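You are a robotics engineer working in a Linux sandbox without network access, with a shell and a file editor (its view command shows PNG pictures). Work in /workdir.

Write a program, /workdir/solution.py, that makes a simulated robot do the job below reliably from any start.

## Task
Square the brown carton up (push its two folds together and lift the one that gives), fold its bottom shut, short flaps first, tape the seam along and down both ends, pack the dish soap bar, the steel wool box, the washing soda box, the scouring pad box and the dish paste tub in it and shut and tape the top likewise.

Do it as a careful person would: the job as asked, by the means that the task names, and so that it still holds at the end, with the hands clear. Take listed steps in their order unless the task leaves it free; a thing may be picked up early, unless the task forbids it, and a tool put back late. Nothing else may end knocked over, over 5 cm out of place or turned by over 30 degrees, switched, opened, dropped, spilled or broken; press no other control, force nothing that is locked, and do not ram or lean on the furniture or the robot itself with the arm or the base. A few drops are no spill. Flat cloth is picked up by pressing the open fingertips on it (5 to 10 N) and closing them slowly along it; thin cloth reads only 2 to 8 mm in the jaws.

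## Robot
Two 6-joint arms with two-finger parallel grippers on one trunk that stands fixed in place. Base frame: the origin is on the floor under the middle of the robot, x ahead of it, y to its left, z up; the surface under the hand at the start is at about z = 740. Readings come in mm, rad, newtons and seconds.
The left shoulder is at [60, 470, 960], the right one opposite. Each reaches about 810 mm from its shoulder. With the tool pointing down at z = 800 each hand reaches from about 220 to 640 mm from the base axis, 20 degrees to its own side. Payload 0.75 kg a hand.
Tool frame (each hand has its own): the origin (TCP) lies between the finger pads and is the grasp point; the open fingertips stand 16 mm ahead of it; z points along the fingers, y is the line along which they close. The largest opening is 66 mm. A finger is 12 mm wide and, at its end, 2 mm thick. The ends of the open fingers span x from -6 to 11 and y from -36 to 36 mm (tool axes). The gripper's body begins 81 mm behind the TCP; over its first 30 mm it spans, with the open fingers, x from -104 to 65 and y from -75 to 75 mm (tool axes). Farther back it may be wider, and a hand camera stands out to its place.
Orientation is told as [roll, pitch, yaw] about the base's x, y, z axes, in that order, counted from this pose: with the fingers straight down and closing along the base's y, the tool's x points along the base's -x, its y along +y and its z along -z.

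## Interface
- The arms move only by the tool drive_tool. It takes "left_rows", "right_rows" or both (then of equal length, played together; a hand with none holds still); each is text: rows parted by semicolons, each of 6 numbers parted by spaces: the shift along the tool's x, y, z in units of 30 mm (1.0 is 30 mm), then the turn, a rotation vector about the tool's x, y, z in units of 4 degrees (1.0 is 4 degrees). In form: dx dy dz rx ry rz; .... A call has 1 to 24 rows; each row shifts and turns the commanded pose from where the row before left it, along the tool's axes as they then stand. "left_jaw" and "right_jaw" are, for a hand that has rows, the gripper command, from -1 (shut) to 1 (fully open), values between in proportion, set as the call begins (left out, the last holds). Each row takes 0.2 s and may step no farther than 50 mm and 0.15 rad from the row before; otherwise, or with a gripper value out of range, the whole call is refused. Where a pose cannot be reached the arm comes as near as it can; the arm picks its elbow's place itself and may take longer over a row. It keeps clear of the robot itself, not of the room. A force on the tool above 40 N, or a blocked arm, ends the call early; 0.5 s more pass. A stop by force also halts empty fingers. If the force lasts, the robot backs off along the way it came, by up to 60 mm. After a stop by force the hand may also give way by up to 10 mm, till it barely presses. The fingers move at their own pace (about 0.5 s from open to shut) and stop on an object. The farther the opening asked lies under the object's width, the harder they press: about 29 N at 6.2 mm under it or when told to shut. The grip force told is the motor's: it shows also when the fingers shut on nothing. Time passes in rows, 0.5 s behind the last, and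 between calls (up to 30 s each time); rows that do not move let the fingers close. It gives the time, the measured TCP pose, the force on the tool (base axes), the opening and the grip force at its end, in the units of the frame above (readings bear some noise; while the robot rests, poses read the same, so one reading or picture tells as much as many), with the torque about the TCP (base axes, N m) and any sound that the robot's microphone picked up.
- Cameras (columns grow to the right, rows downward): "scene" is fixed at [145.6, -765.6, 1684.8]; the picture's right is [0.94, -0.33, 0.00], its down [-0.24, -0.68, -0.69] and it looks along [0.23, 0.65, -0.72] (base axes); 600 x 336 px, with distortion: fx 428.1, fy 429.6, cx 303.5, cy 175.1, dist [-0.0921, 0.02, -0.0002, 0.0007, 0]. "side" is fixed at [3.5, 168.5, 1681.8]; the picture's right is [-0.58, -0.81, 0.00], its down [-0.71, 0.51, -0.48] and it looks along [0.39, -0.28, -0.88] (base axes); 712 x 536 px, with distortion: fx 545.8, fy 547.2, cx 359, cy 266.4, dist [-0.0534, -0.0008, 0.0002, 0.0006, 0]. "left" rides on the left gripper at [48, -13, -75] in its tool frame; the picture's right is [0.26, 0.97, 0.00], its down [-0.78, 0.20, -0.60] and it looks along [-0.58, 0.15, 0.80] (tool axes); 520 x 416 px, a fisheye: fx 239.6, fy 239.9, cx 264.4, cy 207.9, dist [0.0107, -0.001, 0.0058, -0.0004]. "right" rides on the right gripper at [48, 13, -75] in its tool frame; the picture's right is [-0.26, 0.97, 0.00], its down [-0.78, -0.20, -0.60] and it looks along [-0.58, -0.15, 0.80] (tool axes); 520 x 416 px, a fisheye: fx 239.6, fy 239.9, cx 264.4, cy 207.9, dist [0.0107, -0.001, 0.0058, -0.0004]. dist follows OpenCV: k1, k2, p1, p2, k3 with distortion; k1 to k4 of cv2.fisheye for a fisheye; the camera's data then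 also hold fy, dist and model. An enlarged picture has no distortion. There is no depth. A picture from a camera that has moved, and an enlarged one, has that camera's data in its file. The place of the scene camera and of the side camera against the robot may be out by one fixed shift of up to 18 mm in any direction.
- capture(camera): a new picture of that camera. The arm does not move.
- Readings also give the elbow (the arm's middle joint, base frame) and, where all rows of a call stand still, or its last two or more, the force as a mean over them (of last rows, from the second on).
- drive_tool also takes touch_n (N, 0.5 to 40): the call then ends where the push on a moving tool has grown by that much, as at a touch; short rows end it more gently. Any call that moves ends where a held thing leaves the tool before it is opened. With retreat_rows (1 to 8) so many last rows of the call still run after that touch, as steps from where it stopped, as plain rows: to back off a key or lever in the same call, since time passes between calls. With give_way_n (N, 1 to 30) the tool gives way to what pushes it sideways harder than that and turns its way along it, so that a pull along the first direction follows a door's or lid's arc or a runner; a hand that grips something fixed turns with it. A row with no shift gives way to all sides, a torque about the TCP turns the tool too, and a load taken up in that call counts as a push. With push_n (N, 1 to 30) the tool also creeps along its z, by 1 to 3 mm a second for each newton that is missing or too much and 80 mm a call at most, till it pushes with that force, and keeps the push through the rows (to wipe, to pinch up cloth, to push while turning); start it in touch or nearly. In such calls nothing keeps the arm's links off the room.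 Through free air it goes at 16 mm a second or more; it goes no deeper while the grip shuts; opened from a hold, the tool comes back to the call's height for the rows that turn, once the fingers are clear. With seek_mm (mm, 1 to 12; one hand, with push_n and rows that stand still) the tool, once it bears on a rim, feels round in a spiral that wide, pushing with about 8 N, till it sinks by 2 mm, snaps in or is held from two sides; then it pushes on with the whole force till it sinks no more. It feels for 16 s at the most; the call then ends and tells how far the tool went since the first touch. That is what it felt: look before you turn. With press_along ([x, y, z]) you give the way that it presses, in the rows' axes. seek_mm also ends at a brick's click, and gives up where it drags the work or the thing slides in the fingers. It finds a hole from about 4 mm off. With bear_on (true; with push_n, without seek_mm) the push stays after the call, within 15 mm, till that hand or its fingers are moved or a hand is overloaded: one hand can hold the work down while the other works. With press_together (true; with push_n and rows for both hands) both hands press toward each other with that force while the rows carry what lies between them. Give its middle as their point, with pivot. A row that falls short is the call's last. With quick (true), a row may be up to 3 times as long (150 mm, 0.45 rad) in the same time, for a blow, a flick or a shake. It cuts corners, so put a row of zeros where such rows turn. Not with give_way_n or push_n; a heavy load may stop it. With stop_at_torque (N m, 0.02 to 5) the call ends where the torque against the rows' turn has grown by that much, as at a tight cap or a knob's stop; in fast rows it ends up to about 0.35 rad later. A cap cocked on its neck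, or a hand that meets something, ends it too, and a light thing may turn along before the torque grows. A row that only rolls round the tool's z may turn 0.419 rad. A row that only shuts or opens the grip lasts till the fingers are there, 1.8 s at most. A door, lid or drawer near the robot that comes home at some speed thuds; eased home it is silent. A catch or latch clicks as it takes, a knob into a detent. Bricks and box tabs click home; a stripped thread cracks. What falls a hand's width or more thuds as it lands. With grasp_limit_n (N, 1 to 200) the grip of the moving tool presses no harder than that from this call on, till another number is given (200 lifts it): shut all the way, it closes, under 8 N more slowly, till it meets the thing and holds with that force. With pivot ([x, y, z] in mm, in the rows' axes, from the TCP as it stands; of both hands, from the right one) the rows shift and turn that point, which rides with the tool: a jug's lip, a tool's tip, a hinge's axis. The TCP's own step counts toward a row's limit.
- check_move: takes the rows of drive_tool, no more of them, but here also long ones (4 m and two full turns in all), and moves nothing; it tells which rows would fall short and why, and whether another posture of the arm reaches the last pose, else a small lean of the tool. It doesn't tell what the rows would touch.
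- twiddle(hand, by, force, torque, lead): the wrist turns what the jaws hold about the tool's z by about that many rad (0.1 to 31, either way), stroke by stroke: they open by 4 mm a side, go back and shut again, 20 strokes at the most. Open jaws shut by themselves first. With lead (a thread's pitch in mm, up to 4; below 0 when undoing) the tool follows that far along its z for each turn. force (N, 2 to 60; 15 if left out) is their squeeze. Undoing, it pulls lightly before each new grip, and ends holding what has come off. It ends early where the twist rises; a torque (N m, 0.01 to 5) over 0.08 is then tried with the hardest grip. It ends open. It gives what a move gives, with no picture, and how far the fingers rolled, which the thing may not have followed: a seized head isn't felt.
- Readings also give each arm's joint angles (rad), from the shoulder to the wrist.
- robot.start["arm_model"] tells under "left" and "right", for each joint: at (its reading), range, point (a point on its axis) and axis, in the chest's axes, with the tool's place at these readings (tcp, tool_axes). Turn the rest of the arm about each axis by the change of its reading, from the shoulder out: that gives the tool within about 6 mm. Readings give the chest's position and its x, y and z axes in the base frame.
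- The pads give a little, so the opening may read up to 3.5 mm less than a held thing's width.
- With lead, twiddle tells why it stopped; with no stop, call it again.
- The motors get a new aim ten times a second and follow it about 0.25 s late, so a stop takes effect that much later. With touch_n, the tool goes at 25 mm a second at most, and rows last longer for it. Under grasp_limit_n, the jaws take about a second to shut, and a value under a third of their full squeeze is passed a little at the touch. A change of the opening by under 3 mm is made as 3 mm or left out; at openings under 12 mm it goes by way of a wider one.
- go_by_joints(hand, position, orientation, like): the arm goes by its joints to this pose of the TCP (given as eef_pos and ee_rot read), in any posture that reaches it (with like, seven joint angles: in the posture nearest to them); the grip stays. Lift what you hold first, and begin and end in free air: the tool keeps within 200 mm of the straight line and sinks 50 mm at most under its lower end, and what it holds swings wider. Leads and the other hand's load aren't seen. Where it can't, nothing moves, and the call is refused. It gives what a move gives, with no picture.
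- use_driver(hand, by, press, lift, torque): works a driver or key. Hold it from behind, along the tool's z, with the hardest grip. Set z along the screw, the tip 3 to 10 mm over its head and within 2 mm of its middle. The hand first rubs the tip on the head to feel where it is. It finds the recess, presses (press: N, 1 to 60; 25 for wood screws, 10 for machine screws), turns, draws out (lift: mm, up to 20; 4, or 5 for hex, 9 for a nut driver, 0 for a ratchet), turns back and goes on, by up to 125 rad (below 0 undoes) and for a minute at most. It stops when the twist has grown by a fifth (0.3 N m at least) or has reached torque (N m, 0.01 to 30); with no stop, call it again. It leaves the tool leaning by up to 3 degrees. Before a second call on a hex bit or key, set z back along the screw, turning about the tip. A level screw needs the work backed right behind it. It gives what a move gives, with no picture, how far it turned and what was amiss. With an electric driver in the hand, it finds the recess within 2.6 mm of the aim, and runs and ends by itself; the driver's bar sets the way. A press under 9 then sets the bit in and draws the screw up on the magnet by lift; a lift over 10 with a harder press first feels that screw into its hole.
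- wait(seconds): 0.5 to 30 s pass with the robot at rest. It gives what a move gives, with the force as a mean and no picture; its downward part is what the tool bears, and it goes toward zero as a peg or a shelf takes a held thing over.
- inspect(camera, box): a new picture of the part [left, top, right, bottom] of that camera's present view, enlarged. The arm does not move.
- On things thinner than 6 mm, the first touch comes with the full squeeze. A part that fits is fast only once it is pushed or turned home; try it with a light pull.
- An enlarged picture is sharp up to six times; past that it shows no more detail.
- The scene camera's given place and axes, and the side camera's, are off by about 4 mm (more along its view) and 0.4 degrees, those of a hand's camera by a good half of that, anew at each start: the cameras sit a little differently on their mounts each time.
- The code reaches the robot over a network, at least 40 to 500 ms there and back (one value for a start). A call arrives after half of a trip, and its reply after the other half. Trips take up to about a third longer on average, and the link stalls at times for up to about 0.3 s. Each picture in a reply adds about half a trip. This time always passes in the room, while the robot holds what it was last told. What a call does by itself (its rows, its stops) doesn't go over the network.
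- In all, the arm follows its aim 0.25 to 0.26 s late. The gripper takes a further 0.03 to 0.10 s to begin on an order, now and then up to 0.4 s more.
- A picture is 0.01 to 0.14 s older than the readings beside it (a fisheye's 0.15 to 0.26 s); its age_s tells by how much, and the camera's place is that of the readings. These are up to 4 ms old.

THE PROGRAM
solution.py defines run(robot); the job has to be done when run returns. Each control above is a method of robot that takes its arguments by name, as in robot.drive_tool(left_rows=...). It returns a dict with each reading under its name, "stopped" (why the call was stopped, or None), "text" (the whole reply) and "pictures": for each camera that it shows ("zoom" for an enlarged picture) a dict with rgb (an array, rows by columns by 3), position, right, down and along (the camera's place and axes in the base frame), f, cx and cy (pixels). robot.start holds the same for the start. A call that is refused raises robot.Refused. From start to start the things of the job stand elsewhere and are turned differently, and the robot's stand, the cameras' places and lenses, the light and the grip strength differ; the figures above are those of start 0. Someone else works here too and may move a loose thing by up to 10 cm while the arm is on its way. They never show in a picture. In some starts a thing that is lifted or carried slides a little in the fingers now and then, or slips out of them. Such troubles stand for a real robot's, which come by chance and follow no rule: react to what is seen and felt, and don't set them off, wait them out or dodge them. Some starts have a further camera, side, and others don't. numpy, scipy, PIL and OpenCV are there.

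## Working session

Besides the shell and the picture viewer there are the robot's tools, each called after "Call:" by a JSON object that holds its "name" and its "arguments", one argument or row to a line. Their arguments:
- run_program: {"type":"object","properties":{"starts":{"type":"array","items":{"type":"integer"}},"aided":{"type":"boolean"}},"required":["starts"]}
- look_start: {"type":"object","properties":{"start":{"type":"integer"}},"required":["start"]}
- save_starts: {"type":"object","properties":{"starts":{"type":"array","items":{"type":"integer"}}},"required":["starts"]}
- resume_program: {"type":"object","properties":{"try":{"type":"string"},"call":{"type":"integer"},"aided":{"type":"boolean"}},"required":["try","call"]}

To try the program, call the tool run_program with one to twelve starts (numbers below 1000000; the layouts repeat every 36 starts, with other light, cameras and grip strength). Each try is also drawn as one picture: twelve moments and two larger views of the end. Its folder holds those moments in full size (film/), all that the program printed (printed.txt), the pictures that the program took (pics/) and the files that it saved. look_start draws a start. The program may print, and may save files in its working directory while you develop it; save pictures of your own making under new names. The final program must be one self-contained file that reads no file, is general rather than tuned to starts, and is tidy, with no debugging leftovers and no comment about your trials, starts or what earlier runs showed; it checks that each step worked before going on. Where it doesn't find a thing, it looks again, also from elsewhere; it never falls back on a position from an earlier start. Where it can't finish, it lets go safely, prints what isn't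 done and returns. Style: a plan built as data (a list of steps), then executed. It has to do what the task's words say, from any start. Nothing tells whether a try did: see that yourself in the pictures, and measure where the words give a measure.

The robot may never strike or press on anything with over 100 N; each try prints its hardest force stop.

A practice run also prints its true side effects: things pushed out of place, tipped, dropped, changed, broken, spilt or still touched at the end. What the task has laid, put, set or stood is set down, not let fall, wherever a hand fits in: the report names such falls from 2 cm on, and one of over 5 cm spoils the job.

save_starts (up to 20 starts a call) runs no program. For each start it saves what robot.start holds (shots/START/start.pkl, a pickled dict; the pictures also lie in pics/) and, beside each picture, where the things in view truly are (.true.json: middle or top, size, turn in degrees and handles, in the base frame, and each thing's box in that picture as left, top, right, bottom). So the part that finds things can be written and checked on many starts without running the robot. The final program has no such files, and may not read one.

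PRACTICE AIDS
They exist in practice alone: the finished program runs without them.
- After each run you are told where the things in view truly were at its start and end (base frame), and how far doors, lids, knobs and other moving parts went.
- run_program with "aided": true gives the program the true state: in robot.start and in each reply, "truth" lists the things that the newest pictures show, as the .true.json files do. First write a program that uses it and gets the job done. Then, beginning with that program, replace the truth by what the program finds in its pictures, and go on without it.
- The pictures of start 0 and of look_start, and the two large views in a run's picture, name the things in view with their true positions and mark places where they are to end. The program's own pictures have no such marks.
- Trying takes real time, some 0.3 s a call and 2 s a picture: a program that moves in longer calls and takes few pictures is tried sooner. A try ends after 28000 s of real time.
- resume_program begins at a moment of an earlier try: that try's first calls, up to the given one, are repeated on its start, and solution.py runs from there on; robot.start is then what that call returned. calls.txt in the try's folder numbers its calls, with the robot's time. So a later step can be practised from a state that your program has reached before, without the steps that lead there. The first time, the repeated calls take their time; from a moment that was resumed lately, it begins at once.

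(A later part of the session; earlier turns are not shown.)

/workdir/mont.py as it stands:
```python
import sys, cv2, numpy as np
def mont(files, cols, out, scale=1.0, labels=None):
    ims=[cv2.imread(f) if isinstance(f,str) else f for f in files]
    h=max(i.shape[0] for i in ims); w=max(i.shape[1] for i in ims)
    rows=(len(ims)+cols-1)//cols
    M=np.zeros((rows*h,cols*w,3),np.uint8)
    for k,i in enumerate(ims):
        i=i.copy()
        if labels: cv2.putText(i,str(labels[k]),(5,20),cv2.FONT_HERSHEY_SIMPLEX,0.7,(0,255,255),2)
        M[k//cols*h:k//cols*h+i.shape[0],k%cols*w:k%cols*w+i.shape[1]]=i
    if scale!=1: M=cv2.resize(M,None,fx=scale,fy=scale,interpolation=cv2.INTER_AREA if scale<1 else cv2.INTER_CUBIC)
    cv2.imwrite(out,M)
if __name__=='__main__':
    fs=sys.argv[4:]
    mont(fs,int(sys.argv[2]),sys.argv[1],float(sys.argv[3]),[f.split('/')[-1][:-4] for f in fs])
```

```bash
cd /workdir && cat src/z_plan.py src/o_pack.py
```

```text
# ---------------------------------------------------------------- the plan

TRIES = 3


class Step:
    """A step of the plan. If it fails, work is taken up again so many steps back; without a needed one the job ends."""

    def __init__(self, label, action, *arguments, back=0, needed=True):
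        self.label, self.action, self.arguments, self.back, self.needed = label, action, arguments, back, needed


def taping(face):
    return [
        Step(f"lay the tape gun ready for the {face}", make_gun_ready),
        Step(f"fold the long {face} flaps", fold_long_flaps),
        Step(f"take the tape gun for the {face}", take_gun, back=2),
        Step(f"tape the {face}", tape_seam, back=3),
        Step(f"lay the tape gun down after the {face}", lay_gun_down),
        Step(f"see the {face} taped without gaps", check_tape, back=5, needed=False),
    ]


PLAN = [
    Step("find the carton and the tape gun", survey),
    Step("draw the tape gun nearer", draw_gun_nearer),
    Step("clear the work area", clear_work_area),
    Step("square the carton up", square_up),
    Step("stand it bottom up", stand_bottom_up, back=1),
    Step("fold the short bottom flaps", fold_short_flaps),
    *taping("bottom"),
    Step("turn the carton over", turn_over),
    Step("place it for packing", place_for_packing),
    Step("pack the dish soap bar at the left end", pack, SOAP, 50, 42, 783, 60, back=1),
    Step("pack the scouring pad box at the right end", pack, PADS, -50, 42, 786, 60, back=2),
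    Step("pack the washing soda box between them", pack, SODA, 0, 48, 780, 59, back=3),
    Step("pack the steel wool box on the scouring pads", pack, WOOL, -54, 44, 825, 65, back=4),
    Step("pack the dish paste tub on the washing soda", pack, TUB, -2, 29, 807, 72, back=5),
    Step("place the carton for closing", place_for_closing),
    Step("fold the short top flaps", fold_short_flaps_on_goods),
    *taping("top"),
    Step("put the tape gun back", put_gun_back),
]


def let_go(job):
    """Put down what is carried, draw the hands back from the work and park them."""
    rig = job.rig
    for hand in HANDS:
        for _ in range(TRIES):
            with suppress(Trouble, rig.robot.Refused):
                if hand == "right" and job.put_down:
                    job.put_down()
        with suppress(Trouble, rig.robot.Refused):
            p, R = rig.pose(hand)
            clear = (job.hinge or TABLE + 40) + 120
            if p[2] < clear:
                rig.go(hand, (p, R, NO_PUSH), jaw=rig.opening(hand) + 24, hold=2)
                rig.go(hand, (p - 40 * R[:, 2] + 10 * Z, R, NO_PUSH), (at_height(p - 70 * R[:, 2], clear), R, NO_PUSH), step=15)
        with suppress(Trouble, rig.robot.Refused):
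            rig.park(hand)
    job.held = job.put_down = None


def carry_out(job, plan):
    """Work through the plan, looking again and going back after a setback. Gives the steps that are not done."""
    index, setbacks, undone, shaken = 0, [], [], False
    while index < len(plan):
        step = plan[index]
        try:
            if shaken:
                job.see_box_again()
            step.action(job, *step.arguments)
            index, shaken = index + 1, False
        except Exception as trouble:
            print(f"Could not {step.label}: {trouble}")
            let_go(job)
            setbacks.append(step)
            shaken = True
            if setbacks.count(step) < TRIES:
                index -= step.back
            elif step.needed:
                break
            else:
                undone.append(step)
                index += 1
    return undone + plan[index:]


def run(robot):
    undone = carry_out(Job(robot), PLAN)
    print("Not done: " + "; ".join(step.label for step in undone) if undone else "The carton is packed and taped.")


# ---------------------------------------------------------------- the goods
# The hand fits into the carton only near its middle, leaning back, with its fingers closing along the seam.

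CARRY_HEIGHT = 962
SQUEEZE = 18                                           # N; the full grip would crush a thin box


def grip_point(good):
    """How far beyond the middle of a good, and how far below its top, the fingers take it."""
    return (0, 13) if good.is_round else (good.size[0] / 2 - 14, 9)


def taking(good, spot, azimuth, lift=0):
    ahead, down = grip_point(good)
    return way(at_height(spot.centre, TABLE + good.size[2] - down + lift) + ahead * heading(azimuth),
               pointing(azimuth, 70 if good.is_round else 58))


def in_box(box, s, t, z, dip, lean=0):
    return way(box.at(s, -t, z), turn(box.across, -lean) @ pointing(box.yaw - 90, dip))


def outward(job, spot):
    return spot.centre - at_height(job.rig.arms["right"].shoulder, 0)


def above(job, good, spot, azimuth):
    """A waypoint over a good's place, clear of all that lies on the table."""
    back = np.interp(np.linalg.norm(outward(job, spot)), [400, 600], [0, 45])
    return shifted(taking(good, spot, azimuth, 110), -back * unit(outward(job, spot)))


def look_for(job, wanted):
    return job.eyes.goods(wanted, job.bulk(job.goods.keys() - wanted), (job.hinge or 770) + 115)


def find_goods(job):
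    """Look the goods' side of the table over. Those that are not seen keep their last known places."""
    job.goods |= look_for(job, [good for good in GOODS if good not in job.packed])


def holds(job, good):
    return abs(job.rig.opening("right") - good.size[1] + 1.5) < 5


def can_take(job, good, spot, azimuth, stretch):
    return all(job.rig.arms["right"].reaches(taking(good, spot, azimuth, lift), stretch + lift / 2) for lift in range(0, 90, 15))


def approach(job, good, spot):
    """The way that the fingers are to point, nearly along the good, and how much nearer it first has to come."""
    out = outward(job, spot)
    along = bearing(out) + (0 if good.is_round else wrap(spot.yaw - bearing(out) - 10, 180) + 10)
    return next(((along + turned, short) for short in range(0, 160, 5) for turned in (0, 6, -6, 12, -12, 18, -18)
                 if can_take(job, good, Spot(spot.centre - short * unit(out), 0), along + turned, 570)), (along, 0))


def roll_back(job, good):
    """Look for the good lying on a long side, and roll it over with a fingertip toward where the table is bare."""
    lying = good.on_its_side()
    spot = look_for(job, [lying]).get(lying)
    require(spot and not good.is_round, f"the {good.name} was not found")
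    toward = max((spot.across, -spot.across),
                 key=lambda side: job.eyes.bare[covered(solids(good.shape(), Spot(spot.centre + 50 * side, spot.yaw)), MAP)].sum())
    drag(job.rig, "right", spot.at(0, 0, TABLE + lying.size[2] + 2) + 5 * toward, 45 * toward, 4)
    job.goods[good] = Spot(spot.centre + 40 * toward, spot.yaw)


def take(job, good, spot, azimuth, depth, sure):
    """Reach for the good and lift it, unless a last look shows that it is gone. Tells whether it came along."""
    rig = job.rig
    rig.go("right", above(job, good, spot, azimuth), jaw=66)
    rig.go("right", taking(good, spot, azimuth, 25), step=15)
    rig.settle("right")
    if (sure or job.eyes.still_shows(good, spot)) and rig.reach_down("right", taking(good, spot, azimuth, -depth)):
        rig.grip("right", 0, grasp_limit_n=SQUEEZE)
        job.note("taken", at=spot.at(0, 0, 800))
    if holds(job, good):
        job.put_down = lambda: set_down(job, good, spot, azimuth, depth)
    else:
        rig.grip("right", 66)
    rig.go("right", taking(good, spot, azimuth, 45), above(job, good, spot, azimuth), step=15)
    return holds(job, good)


def pick(job, good):
    """Take one of the goods off the table, drawing it nearer first if need be. Gives how much deeper than usual it is held."""
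    missed = []
    for _ in range(7):
        spot = good in job.goods and job.eyes.good(good, job.goods[good], job.bulk(job.goods.keys() - {good}))
        if not spot:
            job.goods.pop(good, None)
            find_goods(job)
            if good not in job.goods:
                roll_back(job, good)
            continue
        job.goods[good], out = spot, outward(job, spot)
        azimuth, short = approach(job, good, spot)
        if short:
            slide = -(short + 15) * unit(out)
            drag(job.rig, "right", at_height(spot.centre, TABLE + good.size[2] + 2), slide, 4)
            job.goods[good] = Spot(spot.centre + slide, spot.yaw)
            continue
        before = sum(spot.near(other, 6, 181) for other in missed)
        depth = np.interp(before, [0, 3], [0, 9]) + np.interp(np.linalg.norm(out), [350, 550], [5, 0])
        if take(job, good, spot, azimuth, depth, sure=before > 0):
            return depth
        missed.append(spot)
    raise Trouble(f"the {good.name} was not found or does not stay in the fingers")


def set_down(job, good, spot, azimuth, depth):
    rig = job.rig
    rig.go("right", above(job, good, spot, azimuth), taking(good, spot, azimuth, 45), step=20, spin=6)
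    rig.settle("right")
    rig.go("right", taking(good, spot, azimuth, 10), taking(good, spot, azimuth, -depth - 2), step=9, hold=1)
    job.note("set down", at=spot.at(0, 0, 800))
    rig.grip("right", 66)
    job.goods[good], job.put_down = Spot(spot.centre, azimuth), None
    rig.go("right", taking(good, spot, azimuth, 45), above(job, good, spot, azimuth), step=20)


def work_area(job):
    """The room that the carton, the hands at its folds and the handle of the gun will need on the table."""
    ready = ready_place(job)
    guns = (job.gun, Spot(job.gun.centre, ready.yaw), job.gun.toward(ready, 0.5), ready)
    return (solids([drum(TABLE * Z, 145, 1)], job.station(0))
            + solids([block(TABLE * Z, vec(360, 250, 1)), block(TABLE * Z, vec(410, 100, 1))], job.flat_place())
            + [gun.place(block(vec(-130, HANDLE_SIDE, TABLE), vec(170, 84, 1))) for gun in guns])


def free_place(job, good, area):
    """The nearest place outside the area where the table is bare and the fingers have room round the good, if any."""
    others = [solid for other, spot in job.goods.items() if other is not good for solid in solids(other.shape(), spot)]
    room, outside = (3 * cv2.distanceTransform(np.pad(free, 1).astype(np.uint8), cv2.DIST_L2, 5)[1:-1, 1:-1]
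                     for free in (job.eyes.bare & ~covered(others, MAP), ~covered(area, MAP)))
    room = np.minimum(room, outside + 10)
    for needed in (46, 40):
        for place in sorted(MAP[::2, ::2][room[::2, ::2] > needed], key=lambda p: np.linalg.norm(p - job.goods[good].centre)):
            out = outward(job, Spot(place, 0))
            for turned in (0, -20, 20, -40, 40) if np.linalg.norm(out) > 320 else ():
                spot = Spot(place, bearing(out) + turned)
                ends = np.round((spot.place(np.outer([-16, 16], X)) - MAP[0, 0])[:, :2] / 3).astype(int)
                if (good.is_round or room[tuple(ends.T)].min() > needed) and can_take(job, good, spot, spot.yaw, 558):
                    return spot


def clear_work_area(job):
    """Set aside the goods that lie where the work is to be done."""
    find_goods(job)
    area = work_area(job)
    for good in sorted(job.goods, key=lambda good: -job.goods[good].centre[0]):
        points = between(corners_of(solids(good.shape(), job.goods[good])), *edge_points(good.shape(), 12))
        spot = covered(area, points).any() and free_place(job, good, area)
        if spot:
            depth = pick(job, good)
            set_down(job, good, spot, spot.yaw, depth)
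    job.rig.park()


def place_for_packing(job):
    """Turn the carton so that the right hand reaches into it over a long wall."""
    bring_box(job, job.station(180, 310))


def pack(job, good, s, t, z, dip):
    """Set one of the goods down in the carton, the fingertips at s along the seam, t beyond it and the height z."""
    rig = job.rig
    if good in job.packed:
        return
    pick(job, good)
    job.see_box(job.box, job.flaps, hands=["left"])
    require(job.box.near(job.station(180, 310), 35, 15), "the carton has been moved")
    box, lean, entry = job.box, 0.42 * s, max(68, dip + 2)
    outside = in_box(box, s / 4, -130, CARRY_HEIGHT, dip)
    descent = [in_box(box, s / 4, t - 30, CARRY_HEIGHT, dip), in_box(box, 0.7 * s, t - 22, 925, dip + 2, lean),
               in_box(box, 0.8 * s, t - 6, 885, entry - 2, lean), in_box(box, 0.85 * s, t - 3, 850, entry, lean),
               in_box(box, 0.95 * s, t, z + 15, dip + 1, lean)]

    def withdraw():
        rig.go("right", *[stage for stage in descent[::-1] if stage[0][2] > rig.pose("right")[0][2]], outside, step=18)

    rig.go("right", outside, step=22, spin=6)
    require(holds(job, good), f"the {good.name} has slipped from the fingers")
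    set_back, job.put_down = job.put_down, lambda: (withdraw(), set_back())
    rig.go("right", *descent[:2], step=20, spin=5)
    require(rig.reach_down("right", descent[2], slack=18), f"the {good.name} does not go into the carton")
    if holds(job, good):
        rig.go("right", *descent[3:], in_box(box, s, t, z, dip, lean), step=8, spin=3, hold=1)
        for aside in (-8, 8, 0):
            if rig.lag("right")[2] > 11:
                rig.go("right", in_box(box, s + aside, t, z - 4, dip, lean), step=4, hold=1)
    job.note("down")
    arrived, job.put_down = holds(job, good), None
    job.packed.append(good)
    del job.goods[good]
    rig.grip("right", min(66, good.size[1] + 14))
    job.note("let go")
    withdraw()
    if not arrived and look_for(job, [good]):
        job.packed.remove(good)
        raise Trouble(f"the {good.name} has fallen beside the carton")


def place_for_closing(job):
    job.see_box(job.box, job.flaps)
    bring_box(job, job.station(90, 375))
```

```bash
cd /workdir && sed -n '166,215p' runs/073_start514/log.txt | cut -c1-260; python3 mont.py v/a.png 3 0.7 runs/073_start514/{437_n_trouble,448_n_left_folded,452_n_held,460_n_trouble,471_n_left_folded,474_n_trouble}.png
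```

```text
TROUBLE in 11 see the bottom taped without gaps : the tape has gaps call 436 t=918
#437 trouble: Kb=90 Fb=90 Lb=90 Rb=90 box[346.  16. 861.] 138
Could not see the bottom taped without gaps: the tape has gaps
   eyes #439 standing carton: [349.43, 19.53, 138.34, 88.54, 90.7, 92.93, 90.27, 92.27, 1.28, -0.34] 0.92 336
   eyes #441 tape gun: [607.17, 56.02, 62.84] 0.98 115
== 6 lay the tape gun ready for the bottom done at call 442 t=926
#448 left folded: l[356.5  43.5 911.7] d[-0.1  6.5 -3.2] F[-5. 12. 23.] w0 r[316.   23.2 916. ] d[ 0.8 -3.   1. ] F[-4. -9. 17.] w0 Kb=90 Fb=90 Lb=90 Rb=90 Kt=4 box[348.  18. 861.] 138
#452 held: l[384.4 -22.8 913. ] d[-0.2  0.9 -0.9] F[ 7. -7. 10.] w0 r[ 275.9  -13.8 1020.4] d[-3.5  0.1  0.9] F[ 2.  4. -2.] w0 Kb=90 Fb=90 Lb=90 Rb=90 box[361.  -24.5 861. ] 109
   eyes #454 standing carton: [378.01, -15.37, 119.6, 90.04, 89.81, 84.43, 90.0, 92.0, 0.0, 0.85] 0.46 96
   eyes #454 standing carton: [372.87, -22.71, 115.75, 49.31, 89.04, 51.48, 89.0, 88.78, 0.0, -0.9] 0.55 99
   eyes #454 standing carton: [391.65, -17.58, 140.32, 90.15, 89.94, 90.0, 90.0, 89.5, 0.0, 0.79] 0.35 74
   eyes #454 standing carton: [392.39, -18.89, 140.03, 54.07, 89.0, 55.94, 89.0, 90.29, 0.0, 0.9] 0.4 81
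   eyes #459 standing carton: [326.07, -14.04, 138.37, 89.76, 90.0, 90.0, 90.0, 89.12, 0.0, -0.95] 0.32 111
   eyes #459 standing carton: [324.12, -14.6, 139.11, 50.34, 89.0, 48.68, 89.0, 89.15, 0.0, -0.78] 0.29 87
   eyes #459 standing carton: [365.07, -18.98, 109.69, 90.17, 89.7, 86.87, 90.0, 93.04, 0.0, 0.98] 0.97 361
TROUBLE in 7 fold the long bottom flaps : the long flaps are not held down call 459 t=961
#460 trouble: l[383.8 -22.2 913.1] d[-0.9  1.4 -0.8] F[ 4. -4.  8.] w0 Kb=90 Fb=90 Lb=90 Rb=90 box[361.  -23.5 861. ] 109
Could not fold the long bottom flaps: the long flaps are not held down
   eyes #465 standing carton: [362.06, -5.8, 109.33, 89.83, 89.86, 89.55, 90.0, 92.32, 0.05, 1.34] 0.92 346
  IKWARN #466 left near 291 far 665 room 0.10 q4 1.28 dq 0.26 [-0.68, 1.13, 0.19, -0.82, 1.92, -0.01]
  IKWARN #467 left near 586 far 604 room 0.10 q4 1.92 dq 0.00 [-0.68, 1.13, 0.19, -0.82, 1.92, -0.01]
  IKWARN #468 left near 586 far 604 room 0.10 q4 1.92 dq 0.00 [-0.68, 1.13, 0.19, -0.82, 1.92, -0.01]
  IKWARN #469 left near 586 far 604 room 0.10 q4 1.92 dq 0.00 [-0.68, 1.13, 0.19, -0.82, 1.92, -0.01]
  IKWARN #470 left near 578 far 603 room 0.16 q4 1.68 dq 0.15 [-0.69, 1.06, 0.34, -0.8, 1.86, 0.04]
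#471 left folded: l[379.8   8.8 912.1] d[ 3.3  3.  -3.2] F[12. -7. 16.] w0 r[339.2  14.  915.6] d[ 3.8 -2.5  0.6] F[-3. -6. 23.] w0 Kb=90 Fb=90 Lb=90 Rb=90 Kt=4 Ft=-5 box[365.   -6.5 861. ] 109
  IKWARN #472 left near 579 far 630 room 0.02 q4 1.69 dq 0.26 [-0.8, 1.2, 0.19, -0.81, 1.78, -0.04]
  [472] stopped in row 17 (left hand): the force on the tool passed its limit at 41 N (the readings are from after the stop); the commanded pose is now the measured one
TROUBLE in 7 fold the long bottom flaps : a move was stopped: stopped in row 17 (left hand): the force on the tool passed its limit at 41 N (the readings are from after the stop); the commanded pose is now the measured one call 473 t=992
#474 trouble: l[389.2  -7.6 912.6] d[-0.5 -0.2 -0.2] F[-2.  3.  2.] w0 r[349.6   7.6 916. ] d[14.2 -8.8  1.1] F[ 4. -9. 11.] w0 Kb=90 Fb=90 Lb=90 Rb=90 box[373.  -19.5 861. ] 101
Could not fold the long bottom flaps: a move was stopped: stopped in row 17 (left hand): the force on the tool passed its limit at 41 N (the readings are from after the stop); the commanded pose is now the measured one
  IKWARN #475 left near 595 far 604 room 0.06 q4 1.81 dq 0.00 [-0.72, 1.16, 0.27, -0.81, 1.81, -0.04]
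  IKWARN #476 left near 597 far 643 room 0.03 q4 1.86 dq 0.08 [-0.7, 1.19, 0.19, -0.82, 1.86, -0.07]
  [476] stopped in row 9 (left hand): the arm was blocked (hand on something outside); the commanded pose is now the measured one
  IKWARN #478 left near 259 far 598 room 0.25 q4 1.22 dq 0.17 [-0.64, 0.97, 0.49, -0.8, 1.87, 0.01]
  [478] stopped in row 4 (left hand): the force on the tool passed its limit at 40 N (the readings are from after the stop); the commanded pose is now the measured one
  [483] heard: thud
   eyes #485 standing carton: [394.24, 42.38, 108.36, 87.99, 89.86, 89.55, 90.0, 89.86, -4.73, 0.07] 0.05 21
   eyes #485 standing carton: [328.16, -48.75, 122.21, 8.32, -2.81, 6.24, -1.32, 90.09, 0.0, -0.13] 0.08 28
   eyes #485 standing carton: [395.67, 43.73, 109.29, -1.29, 88.91, 3.13, 89.0, 90.07, -4.24, 0.31] 0.06 25
   eyes #485 standing carton: [393.45, 42.1, 108.1, -2.25, 89.0, 51.53, 89.0, 89.84, -5.28, -0.27] 0.07 32
   eyes #485 standing carton: [392.48, 38.63, 109.17, 50.4, 88.96, 49.4, 89.0, 89.95, -3.55, -0.25] 0.06 26
   eyes #485 standing carton: [394.2, 42.38, 108.32, 88.06, 90.0, 90.0, 90.0, 89.86, -4.73, 0.06] 0.05 21
   eyes #485 standing carton: [311.36, 145.37, 89.99, 89.83, 89.86, 89.55, 90.0, 92.06, -2.48, -0.47] 0.31 86
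   eyes #485 standing carton: [312.01, 145.36, 90.15, 6.84, 0.0, 0.03, 0.0, 92.11, -2.09, -0.5] 0.2 71
   eyes #485 standing carton: [308.65, 145.43, 92.03, 8.38, 89.0, 2.76, 89.0, 92.57, -1.36, -0.62] 0.21 72
   eyes #485 standing carton: [272.73, 101.02, 89.18, -9.04, 89.01, 49.81, 89.0, 90.5, 0.0, 0.0] 0.27 75
   eyes #485 standing carton: [309.38, 145.54, 88.13, 48.9, 89.0, 50.07, 89.0, 91.2, -5.66, -0.74] 0.25 101
   eyes #485 standing carton: [311.36, 145.37, 89.99, 90.0, 90.0, 90.0, 90.0, 92.06, -2.48, -0.47] 0.31 86
   eyes #495 standing carton: [377.29, 18.68, 124.37, 92.09, 89.86, 89.55, 90.1, 90.65, 0.0, -1.52] 0.05 45
   eyes #495 standing carton: [405.65, -2.6, 114.94, -3.13, -1.61, -6.29, -6.99, 89.61, 0.0, 0.64] 0.06 65
```

```bash
cd /workdir && awk '/== 18/,0' runs/073_start955/log.txt | cut -c1-250 | head -70; ls runs/073_start955/*_n_* | tail -22
```

```text
== 18 pack the dish paste tub on the washing soda done at call 382 t=758
   eyes #385 standing carton: [310.56, 9.9, 179.88, 1.88, 0.92, 1.29, 0.99, 87.47, 0.0, 0.0] 1.02 271
#398 turned: l[447.4  40.3 882.6] d[ 0.6  0.2 -1.1] F[12. -8.  1.] w2 Fb=90 Lb=90 box[377.5  18.  792. ] 91 soda[ -4 -29 762] y1 t0 paste[ -2 -28 799] y-35 t0 pad[-63 -17 766] y1 t0 wool[-70 -18 805] y0 t0 soap[ 50 -16 762] y4 t0
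   eyes #403 standing carton: [377.51, 10.93, 90.71, 1.79, -2.01, 5.65, 0.2, 87.26, 0.0, 0.0] 0.98 336
== 19 place the carton for closing done at call 403 t=787
#411 over: l[402.4  92.4 809.9] d[ 0.9  1.5 -1. ] F[  3. -10.   8.] w0 r[402.7 -56.2 830.1] d[-0.5 -1.2 -3.6] F[-4. -0. 14.] w0 Fb=90 Lb=90 Rb=90 Lt=147 Rt=103 box[377.5  18.  792. ] 91 soda[ -4 -29 761] y2 t0 paste[ -2 -28 798] y-35 t0 pad[-63 -17 7
#417 behind: l[284.2  69.5 895.9] d[ 0.2 -0.3 -0.9] F[ 0.  0. -4.] w0 r[402.9 -55.9 829.6] d[-0.4 -0.8 -4.1] F[-1.  1. 16.] w0 Kb=90 Fb=90 Rb=90 Lt=89 Rt=104 box[377.5  18.  792. ] 91 soda[ -4 -29 761] y2 t0 paste[ -1 -28 798] y-35 t0 pad[-64 -18 766
#419 trapped: l[351.   68.8 844.1] d[-7.6 -2.  -3.5] F[-10.   6.  11.] w0 r[412.1 -63.9 829.6] d[ 8.7 -8.7 -4. ] F[ 3. -2. 16.] w0 Fb=90 Rb=90 Kt=18 Lt=89 Rt=104 box[409.5  13.5 792. ] 73 soda[ -4 -30 761] y1 t0 paste[ -2 -29 798] y-36 t0 pad[-64 -17
   eyes #424 standing carton: [409.72, 5.05, 69.19, 0.4, 88.68, 47.7, 88.14, 87.53, 0.0, 0.0] 0.73 292
   eyes #424 standing carton: [410.59, 4.64, 68.9, 1.26, 3.58, 9.23, 3.69, 87.41, 0.0, 0.0] 0.84 279
TROUBLE in 20 fold the short top flaps : a short flap still stands call 424 t=845
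#425 trouble: Lb=90 Rb=90 Kt=10 Lt=89 Rt=87 box[411.   12.5 792. ] 70 soda[ -3 -30 761] y1 t0 paste[ -3 -30 798] y-36 t0 pad[-64 -18 766] y1 t0 wool[-73 -19 805] y3 t0 soap[ 50 -18 762] y4 t0
Could not fold the short top flaps: a short flap still stands
   eyes #427 standing carton: [410.67, 4.92, 68.87, 1.26, 5.15, 9.36, 7.19, 87.6, 0.0, 0.0] 0.84 280
   eyes #427 standing carton: [410.67, 4.9, 68.92, 1.25, 3.31, 9.23, 4.09, 87.54, 0.0, 0.0] 0.85 285
   eyes #427 standing carton: [410.48, 4.6, 69.04, 1.09, 90.02, 9.15, 89.36, 87.19, 0.0, 0.0] 0.94 350
#435 over: l[462.5  72.5 809.5] d[ 0.1  2.4 -1.3] F[  1. -10.  11.] w0 r[409.3 -67.8 829.9] d[-0.8 -1.5 -3.8] F[-6. -6. 17.] w0 Fb=90 Lb=90 Rb=90 Kt=10 Lt=148 Rt=104 box[411.5  13.  792. ] 70 soda[ -4 -30 761] y1 t0 paste[ -3 -29 798] y-36 t0 pad[-65
#441 behind: l[345.8  93.6 896.1] d[ 0.5 -0.2 -0.7] F[-0.  0. -4.] w0 r[409.5 -67.5 830. ] d[-0.5 -1.1 -3.7] F[-2. -2. 19.] w0 Kb=90 Fb=90 Rb=90 Kt=10 Lt=91 Rt=104 box[411.5  13.5 792. ] 70 soda[ -4 -31 761] y1 t0 paste[ -3 -29 798] y-36 t0 pad[-64 -
#443 trapped: l[413.8  68.1 846.6] d[-1.3  1.1 -1. ] F[-9.  9. 12.] w0 r[410.5 -68.2 829.9] d[ 0.4 -1.8 -3.8] F[-1. -1. 17.] w0 Lb=90 Rb=90 Kt=90 Lt=91 Rt=104 box[414.5  12.5 792. ] 68 soda[ -4 -30 761] y1 t0 paste[ -2 -29 798] y-36 t0 pad[-64 -18 76
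   eyes #448 standing carton: [413.94, 4.3, 67.14, 1.03, 88.49, 50.43, 88.23, 87.38, 0.0, 0.0] 0.96 385
== 20 fold the short top flaps done at call 448 t=909
   eyes #450 tape gun: [638.67, -49.55, 65.57] 0.99 120
== 21 lay the tape gun ready for the top done at call 451 t=916
  IKWARN #452 left near 290 far 630 room 0.13 q4 1.28 dq 0.12 [-0.7, 1.09, 0.2, -0.34, 1.74, 1.22]
  IKWARN #453 left near 587 far 617 room 0.04 q4 1.66 dq 0.02 [-0.7, 1.18, 0.2, -0.34, 1.66, 1.26]
  IKWARN #454 left near 594 far 606 room 0.04 q4 1.66 dq 0.00 [-0.7, 1.18, 0.2, -0.34, 1.66, 1.26]
  IKWARN #455 left near 594 far 606 room 0.04 q4 1.66 dq 0.00 [-0.7, 1.18, 0.2, -0.34, 1.66, 1.26]
  IKWARN #456 left near 594 far 606 room 0.04 q4 1.66 dq 0.00 [-0.7, 1.18, 0.2, -0.34, 1.66, 1.26]
  IKWARN #457 left near 594 far 606 room 0.04 q4 1.66 dq 0.00 [-0.7, 1.18, 0.2, -0.34, 1.66, 1.26]
  IKWARN #458 left near 412 far 596 room 0.24 q4 0.68 dq 0.37 [-0.7, 0.99, 0.57, -0.33, 1.45, 1.21]
#461 turned: l[371.   83.4 882.9] d[-0.9  0.5 -0.8] F[ 4. -5. -2.] w0 Kb=90 Fb=90 Lb=90 Kt=45 Ft=20 Lt=89 Rt=88 box[374.  35. 792.] 91 soda[ -4 -30 761] y1 t0 paste[ -3 -32 798] y-37 t0 pad[-64 -18 766] y1 t0 wool[-73 -21 805] y2 t0 soap[ 50 -19 762]
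#468 right folded: l[373.7  89.1 874.1] d[ 1.7  6.  -6.6] F[ 3. -1.  3.] w0 r[311.9  17.8 851.2] d[0.8 0.2 5.4] F[ -7. -11.  20.] w0 Kb=90 Lb=90 Kt=52 Ft=20 Lt=89 Rt=89 box[375.   40.5 792. ] 92 soda[ -5 -31 762] y1 t0 paste[ -3 -33 799] y-37 t0 pad[
   eyes #472 standing carton: [393.58, 49.56, 134.68, -11.76, 90.0, 84.99, 90.07, 90.12, 0.0, 0.0] 0.17 38
   eyes #472 standing carton: [375.93, 34.83, 91.31, 6.11, 90.0, 89.1, 90.24, 89.05, 0.0, 0.0] 0.63 110
   eyes #477 standing carton: [338.35, 12.71, 132.01, -6.06, 90.0, 87.94, 89.96, 90.54, 0.0, 0.0] 0.18 60
   eyes #477 standing carton: [375.19, 33.1, 90.82, -4.88, 90.0, 85.3, 90.73, 87.26, 0.0, 0.0] 0.71 236
  IKWARN #478 left near 283 far 702 room -0.02 q4 1.29 dq 0.17 [-0.61, 1.24, 0.2, -0.66, 2.13, 0.42]
  IKWARN #479 left near 600 far 606 room -0.02 q4 2.13 dq 0.00 [-0.61, 1.24, 0.2, -0.66, 2.13, 0.42]
  IKWARN #480 left near 600 far 606 room -0.02 q4 2.13 dq 0.00 [-0.61, 1.24, 0.2, -0.66, 2.13, 0.42]
  IKWARN #481 left near 600 far 606 room -0.02 q4 2.13 dq 0.00 [-0.61, 1.24, 0.2, -0.66, 2.13, 0.42]
  IKWARN #482 left near 607 far 664 room -0.09 q4 2.03 dq 0.01 [-0.68, 1.31, 0.2, -0.66, 2.03, 0.41]
  [482] left hand out of reach, approached as far as the arm can: row 22 (row 22: joint 2 at its end (1 is at the shoulder); short by 12.0 mm and 0.017 rad)
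#484 left folded: l[380.6  55.4 839.4] d[-1.1 -0.8 -0.2] F[-1.  0.  6.] w0 r[317.8  16.  844. ] d[ 6.7 -1.3 -1.7] F[ 1. -3. 13.] w0 Kb=90 Fb=90 Lb=90 Kt=52 Ft=90 Lt=91 Rt=90 box[391.5  28.5 792. ] 83 soda[ -4 -30 761] y2 t0 paste[ -3 -32 798] y-36 t0
  IKWARN #485 left near 605 far 644 room -0.10 q4 1.96 dq 0.22 [-0.68, 1.32, 0.2, -0.65, 2.06, 0.37]
  [485] left hand out of reach, approached as far as the arm can: row 1 (row 1: joint 2 at its end (1 is at the shoulder); short by 7.0 mm and 0.035 rad)
  IKWARN #487 left near 533 far 601 room 0.03 q4 1.08 dq 0.03 [-0.68, 1.19, 0.46, -0.63, 1.94, 0.44]
#491 held: l[383.8 -32.5 834.2] d[  5.1   1.4 -10.5] F[10. -2. 14.] w0 r[272.5 -23.9 951.5] d[-1.7 -2.1  1.3] F[ 2.  6. -2.] w0 Kb=90 Fb=90 Lb=90 Kt=30 Ft=90 Lt=90 Rt=90 box[398.5 -32.5 792. ] 91 soda[ -4 -30 761] y1 t0 paste[ -2 -32 798] y-36 t0 pad
   eyes #493 standing carton: [380.15, -24.28, 128.81, 89.98, 89.99, 90.0, 90.0, 89.84, 0.0, 0.0] 0.14 24
   eyes #493 standing carton: [372.88, -28.89, 130.15, 50.0, 88.99, 50.0, 89.0, 90.0, 0.0, 0.0] 0.13 19
   eyes #493 standing carton: [396.49, -41.37, 89.93, 90.52, 90.05, 90.0, 90.0, 87.31, 0.0, 0.0] 0.91 124
TROUBLE in 22 fold the long top flaps : the long flaps are not held down call 493 t=995
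#494 trouble: l[383.5 -32.3 834. ] d[  4.8   1.7 -10.7] F[ 9. -2. 16.] w0 Kb=90 Fb=90 Lb=90 Kt=30 Ft=90 Lt=90 Rt=90 box[398.5 -32.5 792.5] 91 soda[ -4 -30 762] y1 t0 paste[ -2 -32 799] y-36 t0 pad[-64 -18 766] y2 t0 wool[-74 -21 805] y3 t0 soap[ 49 -
Could not fold the long top flaps: the long flaps are not held down
   eyes #499 standing carton: [393.77, -23.55, 89.32, 89.96, 90.34, 92.2, 90.16, 87.78, 0.0, 0.0] 0.88 278
  IKWARN #500 left near 275 far 754 room -0.03 q4 1.28 dq 0.19 [-0.72, 1.26, 0.2, -0.68, 2.07, 0.37]
  IKWARN #502 left near 602 far 606 room -0.03 q4 2.07 dq 0.00 [-0.72, 1.26, 0.2, -0.68, 2.07, 0.37]
  IKWARN #503 left near 602 far 606 room -0.03 q4 2.07 dq 0.00 [-0.72, 1.26, 0.2, -0.68, 2.07, 0.37]
  IKWARN #504 left near 602 far 606 room -0.03 q4 2.07 dq 0.00 [-0.72, 1.26, 0.2, -0.68, 2.07, 0.37]
  IKWARN #505 left near 608 far 680 room -0.10 q4 2.01 dq 0.01 [-0.74, 1.32, 0.2, -0.66, 2.01, 0.39]
  [505] left hand out of reach, approached as far as the arm can: row 13 (row 13: joint 2 at its end (1 is at the shoulder); short by 10.0 mm and 0.017 rad)
#508 left folded: l[367.9  43.  837.3] d[ 0.7  1.7 -5.3] F[ 8. -7.  4.] w0 r[369.2  12.4 873.6] d[0.1 0.2 0.1] F[-1. -1.  7.] w0 Kb=90 Fb=90 Lb=90 Kt=57 Ft=90 Lt=96 Rt=90 box[398.5 -13.  792. ] 94 soda[ -4 -29 761] y1 t0 paste[ -2 -32 798] y-36 t0 pa
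  IKWARN #509 left near 610 far 700 room -0.10 q4 1.95 dq 0.17 [-0.71, 1.32, 0.2, -0.68, 2.05, 0.36]
  [509] left hand out of reach, approached as far as the arm can: row 1 (row 1: joint 2 at its end (1 is at the shoulder); short by 5.0 mm and 0.035 rad)
  IKWARN #511 left near 533 far 600 room 0.02 q4 1.08 dq 0.03 [-0.7, 1.2, 0.47, -0.66, 1.93, 0.43]
#515 held: l[374.1 -38.9 828.7] d[ -4.3  -4.8 -16.2] F[ 9. -7. 10.] w0 r[275.3 -20.3 946.5] d[ 0.9  1.8 -3.7] F[ 2.  7. -0.] w0 Kb=90 Fb=90 Lb=90 Kt=28 Ft=90 Lt=93 Rt=90 box[400.5 -39.  792. ] 97 soda[ -4 -29 762] y1 t0 paste[ -2 -32 799] y-36 t0 pad
   eyes #517 standing carton: [375.42, -33.0, 123.6, 90.01, 90.0, 90.0, 90.0, 90.1, 0.0, 0.0] 0.12 21
   eyes #517 standing carton: [374.65, -37.69, 138.17, 50.0, 89.0, 50.0, 89.0, 90.29, 0.0, 0.0] 0.1 19
   eyes #517 standing carton: [398.08, -46.8, 96.04, 90.3, 90.04, 90.0, 90.0, 87.19, 0.0, 0.0] 0.91 130
TROUBLE in 22 fold the long top flaps : the long flaps are not held down call 517 t=1042
#518 trouble: l[374.  -38.8 828.7] d[ -4.4  -4.7 -16.2] F[ 8. -7. 10.] w0 Kb=90 Fb=90 Lb=90 Rb=90 Kt=28 Ft=90 Lt=94 Rt=90
runs/073_start955/370_n_taken.png
runs/073_start955/379_n_down.png
runs/073_start955/381_n_let_go.png
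runs/073_start955/398_n_turned.png
runs/073_start955/411_n_over.png
runs/073_start955/417_n_behind.png
runs/073_start955/419_n_trapped.png
runs/073_start955/425_n_trouble.png
runs/073_start955/435_n_over.png
runs/073_start955/441_n_behind.png
runs/073_start955/443_n_trapped.png
runs/073_start955/461_n_turned.png
runs/073_start955/468_n_right_folded.png
runs/073_start955/484_n_left_folded.png
runs/073_start955/491_n_held.png
runs/073_start955/494_n_trouble.png
runs/073_start955/508_n_left_folded.png
runs/073_start955/515_n_held.png
runs/073_start955/518_n_trouble.png
runs/073_start955/532_n_left_folded.png
runs/073_start955/538_n_held.png
runs/073_start955/541_n_trouble.png
```

```bash
cd /workdir && python3 mont.py v/a.png 3 0.7 runs/073_start955/{417_n_behind,419_n_trapped,443_n_trapped,461_n_turned,468_n_right_folded,491_n_held}.png; grep -h "trapped" runs/07[0-3]*/log.txt | cut -c1-200; grep -h -B0 "behind" runs/07[23]*/log.txt | cut -c100-200 | head -20
```

```text
#455 trapped: l[355.5  69.9 846.5] d[-2.8 -1.8 -1.2] F[-3.  1.  7.] r[404.2 -55.7 830. ] d[ 1.2 -1.8 -3.8] F[-2. -0. 20.] Lb=90 Rb=90 Kt=89 Lt=90 Rt=104 box[376.   1. 792.] 87 soda[ -3 -26 761] y1 t0 
#430 trapped: l[357.5  69.  848.8] d[-0.5 -2.   1.1] F[-2.  2.  9.] r[404.1 -55.6 830.3] d[ 2.6 -0.7 -3.4] F[-1. -1. 18.] Lb=90 Rb=90 Kt=87 Lt=89 Rt=103 box[381.5   9.5 792. ] 86 soda[ -2 -25 761] y3 
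#439 trapped: l[357.6  66.4 845.3] d[-0.7 -1.1 -2.3] F[-4.  4. 11.] r[403.1 -60.9 830.3] d[ 1.1 -2.3 -3.4] F[-3. -2. 14.] Lb=90 Rb=90 Kt=90 Lt=90 Rt=103 box[381.    7.5 792. ] 87 soda[  0 -25 761] y2 
#522 trapped: l[359.1  69.6 846.4] d[-0.3  0.1 -1.3] F[-5.  4.  9.] r[406.7 -58.2 830.9] d[ 1.8 -2.4 -2.8] F[-1. -2. 16.] Lb=90 Rb=90 Kt=90 Lt=90 Rt=103 box[384.   7. 792.] 87 soda[  4 -26 761] y3 t0 
#411 trapped: l[356.9  67.8 847.3] d[-0.1  0.2 -0.3] F[-2.  3. 11.] r[404.4 -59.2 830.7] d[ 2.3 -1.4 -3. ] F[ 0. -0. 17.] Lb=90 Rb=90 Kt=90 Lt=90 Rt=104 box[385.5   9.5 792. ] 88 soda[  1 -26 761] y2 
#482 trapped: l[357.6  70.6 846.3] d[-0.9 -0.6 -1.4] F[-7.  7.  9.] r[403.6 -57.  830.3] d[ 2.2 -2.  -3.4] F[-5. -6. 18.] Lb=90 Rb=90 Kt=90 Lt=90 Rt=104 box[384.   13.5 792. ] 87 soda[ -1 -30 761] y4 
#457 trapped: l[358.6  69.1 848.7] d[ 1.2 -0.6  1. ] F[-2.  2.  7.] r[405.8 -57.3 832. ] d[ 3.2 -1.8 -1.7] F[-2. -2. 20.] Lb=90 Rb=90 Kt=89 Lt=90 Rt=104 box[379.5  11.  792. ] 87 soda[ -2 -25 761] y2 
#547 trapped: l[358.2  67.7 846.8] d[ 1.  -1.  -0.9] F[-2.  2.  7.] w0 r[399.  -59.4 830.9] d[-1.  -2.  -2.8] F[-3. -2. 19.] w0 Lb=90 Rb=90 Kt=88 Lt=90 Rt=103 box[379.5   4.5 792. ] 87 soda[ -1 -26 76
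#555 trapped: l[354.6  69.3 846.3] d[-2.4  0.5 -1.3] F[-10.  10.  15.] w0 r[404.  -57.9 830.3] d[ 3.3 -0.7 -3.4] F[-6. -5. 17.] w0 Lb=90 Rb=90 Kt=91 Lt=93 Rt=104 box[373.    5.5 792. ] 87 soda[  1 -27
#520 trapped: l[357.7  67.8 846.5] d[-0.7 -1.6 -1.1] F[-5.  3.  7.] w0 r[402.3 -58.9 830.1] d[ 0.8 -2.  -3.6] F[-1. -0. 15.] w0 Lb=90 Rb=90 Kt=89 Lt=90 Rt=104 box[384.    8.5 792. ] 87 soda[  1 -26 76
#524 trapped: l[357.7  67.1 847.2] d[-1.3 -1.8 -0.4] F[-4.  3.  9.] w0 r[404.5 -60.3 831.5] d[ 1.5 -3.4 -2.3] F[-1. -1. 20.] w0 Lb=90 Rb=90 Kt=90 Lt=90 Rt=104 box[378.   12.5 792. ] 88 soda[  0 -29 76
#492 trapped: l[361.1  71.2 846.5] d[ 0.4 -2.1 -1.2] F[-2.  0.  9.] w0 r[408.2 -55.  829.8] d[ 3.5 -2.3 -3.8] F[-1. -1. 15.] w0 Lb=90 Rb=90 Kt=90 Lt=90 Rt=103 box[380.5   9.5 792. ] 85 soda[ -6 -24 76
#555 trapped: l[354.7  65.1 845.4] d[-1.3 -2.5 -2.3] F[-2.  2.  9.] w0 r[403.6 -58.7 829.8] d[ 1.3 -1.1 -3.8] F[-2.  1. 17.] w0 Lb=90 Rb=90 Kt=90 Lt=90 Rt=104 box[384.5   6.  792. ] 87 soda[  1 -25 76
#521 trapped: l[356.3  71.4 847.1] d[-2.  -0.7 -0.6] F[-4.  3.  8.] w0 r[404.4 -55.4 831.7] d[ 2.2 -1.6 -2. ] F[ 1.  1. 19.] w0 Lb=90 Rb=90 Kt=91 Lt=92 Rt=104 box[379.  12. 792.] 87 soda[  0 -23 761] 
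#442 trapped: l[354.4  64.5 846.7] d[-2.2 -2.9 -0.9] F[-3.  2. 10.] w0 r[404.3 -60.  830.3] d[ 2.  -2.  -3.4] F[-1. -1. 15.] w0 Lb=90 Rb=90 Kt=90 Lt=90 Rt=104 box[380.    5.5 792. ] 87 soda[  1 -24 76
#475 trapped: l[356.6  67.7 845. ] d[-1.1 -2.2 -2.6] F[-7.  4. 10.] w0 r[404.2 -57.6 831. ] d[ 2.3 -1.7 -2.7] F[-1.  1. 16.] w0 Lb=90 Rb=90 Kt=90 Lt=90 Rt=103 box[381.5   9.5 792. ] 88 soda[ -5 -19 76
#723 trapped: l[370.8  64.9 848.1] d[ 1.3 -1.8  0.4] F[-3.  2.  8.] w0 r[412.9 -60.3 830.5] d[ 0.6 -0.7 -3.2] F[-2. -0. 16.] w0 Lb=90 Rb=90 Kt=87 Lt=89 Rt=104 box[397.5   9.  792. ] 87 soda[  1 -31 76
#546 trapped: l[355.3  65.9 846.3] d[-2.1 -2.1 -1.4] F[-7.  5. 11.] w0 r[404.6 -58.8 829.9] d[ 0.9 -1.9 -3.8] F[-2.  0. 18.] w0 Lb=90 Rb=90 Kt=90 Lt=90 Rt=104 box[385.    5.5 792. ] 87 soda[ -5 -26 76
#524 trapped: l[359.8  69.5 845.6] d[-1.5 -1.2 -2.1] F[-5.  2. 10.] w0 r[404.4 -57.3 830. ] d[ 0.7 -1.7 -3.7] F[-0. -0. 18.] w0 Lb=90 Rb=90 Kt=90 Lt=90 Rt=104 box[387.  12. 792.] 86 soda[ -2 -23 761] 
#526 trapped: l[357.2  65.3 846.1] d[ 0.2 -2.4 -1.5] F[-5.  3.  8.] w0 r[405.  -58.7 830.3] d[ 0.9 -1.5 -3.4] F[-3.  1. 16.] w0 Lb=90 Rb=90 Kt=90 Lt=90 Rt=104 box[381.5   7.  792. ] 88 soda[  0 -27 76
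#503 trapped: l[357.7  72.  846.8] d[-1.3 -0.1 -0.8] F[-6.  4. 11.] w0 r[408.  -54.9 831.9] d[ 3.9 -1.4 -1.8] F[-1. -1. 16.] w0 Lb=90 Rb=90 Kt=90 Lt=90 Rt=103 box[383.5  10.5 792. ] 86 soda[ -3 -29 76
#541 trapped: l[356.6  67.8 847.3] d[-1.7 -2.8 -0.3] F[-4.  3. 10.] w0 r[405.5 -57.2 832. ] d[ 1.9 -2.3 -1.7] F[-2. -1. 15.] w0 Lb=90 Rb=90 Kt=90 Lt=90 Rt=104 box[380.    9.5 792. ] 86 soda[ -2 -28 76
#522 trapped: l[358.9  73.3 848.2] d[-0.6  0.4  0.5] F[-2.  0.  8.] w0 r[406.  -55.  830.9] d[ 3.2 -1.8 -2.8] F[-3. -2. 14.] w0 Lb=90 Rb=90 Kt=88 Lt=90 Rt=104 box[385.5  15.5 792. ] 86 soda[ -4 -26 76
#687 trapped: l[354.5  64.6 845.7] d[-0.3 -1.4 -2. ] F[-3.  1.  7.] w0 r[401.5 -60.5 829.6] d[-0.5 -1.9 -4.1] F[-4. -2. 16.] w0 Lb=90 Rb=90 Kt=90 Lt=90 Rt=104 box[382.   8. 792.] 88 soda[ -3 -27 761] 
#419 trapped: l[351.   68.8 844.1] d[-7.6 -2.  -3.5] F[-10.   6.  11.] w0 r[412.1 -63.9 829.6] d[ 8.7 -8.7 -4. ] F[ 3. -2. 16.] w0 Fb=90 Rb=90 Kt=18 Lt=89 Rt=104 box[409.5  13.5 792. ] 73 soda[ -4 -30
#443 trapped: l[413.8  68.1 846.6] d[-1.3  1.1 -1. ] F[-9.  9. 12.] w0 r[410.5 -68.2 829.9] d[ 0.4 -1.8 -3.8] F[-1. -1. 17.] w0 Lb=90 Rb=90 Kt=90 Lt=91 Rt=104 box[414.5  12.5 792. ] 68 soda[ -4 -30 76
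#502 trapped: l[357.8  70.2 846.1] d[-2.2 -0.9 -1.5] F[-6.  3.  9.] w0 r[405.2 -54.7 830.7] d[ 0.3 -0.2 -3. ] F[-2. -2. 17.] w0 Lb=90 Rb=90 Kt=90 Lt=90 Rt=104 box[380.    2.5 792. ] 85 soda[ -3 -30 76
1.4 -2.7] F[-4. -1. 19.] w0 Kb=90 Fb=90 Rb=90 Lt=89 Rt=103 box[376.    4.5 792. ] 89 soda[ -1 -25 761

0.1 -3.5] F[-5. -4. 20.] w0 Kb=90 Fb=90 Rb=90 Lt=89 Rt=104 box[368.    4.5 792. ] 90 soda[  2 -27 761

0.7 -3.6] F[-2.  1. 16.] w0 Kb=90 Fb=90 Rb=90 Lt=89 Rt=104 box[378.    8.5 792. ] 90 soda[  2 -25 761

2.6 -2.2] F[-3. -2. 20.] w0 Kb=90 Fb=90 Rb=90 Lt=89 Rt=104 box[372.  12. 792.] 91 soda[ -1 -29 761] y

0.1 -3.7] F[-2.  1. 15.] w0 Kb=90 Fb=90 Rb=90 Lt=89 Rt=103 box[372.5   9.5 792. ] 90 soda[ -5 -24 761

0.5 -3.3] F[-3. -0. 18.] w0 Kb=90 Fb=90 Rb=90 Lt=89 Rt=104 box[377.5   6.5 792. ] 91 soda[  0 -26 761

0.  -1.7] F[-1.  0. 18.] w0 Kb=90 Fb=90 Rb=90 Lt=92 Rt=104 box[373.5  12.  792. ] 90 soda[  0 -24 761

0.1 -3.3] F[-3.  0. 14.] w0 Kb=90 Fb=90 Rb=90 Lt=89 Rt=104 box[373.   6. 792.] 91 soda[  1 -24 761] y

0.9 -2.3] F[-2. -1. 22.] w0 Kb=90 Fb=90 Rb=90 Lt=89 Rt=103 box[376.5   9.5 792. ] 90 soda[ -4 -18 761

0.6 -3.1] F[-4.  0. 16.] w0 Kb=90 Fb=90 Rb=90 Lt=89 Rt=104 box[392.   9. 792.] 91 soda[  0 -30 761] y
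```

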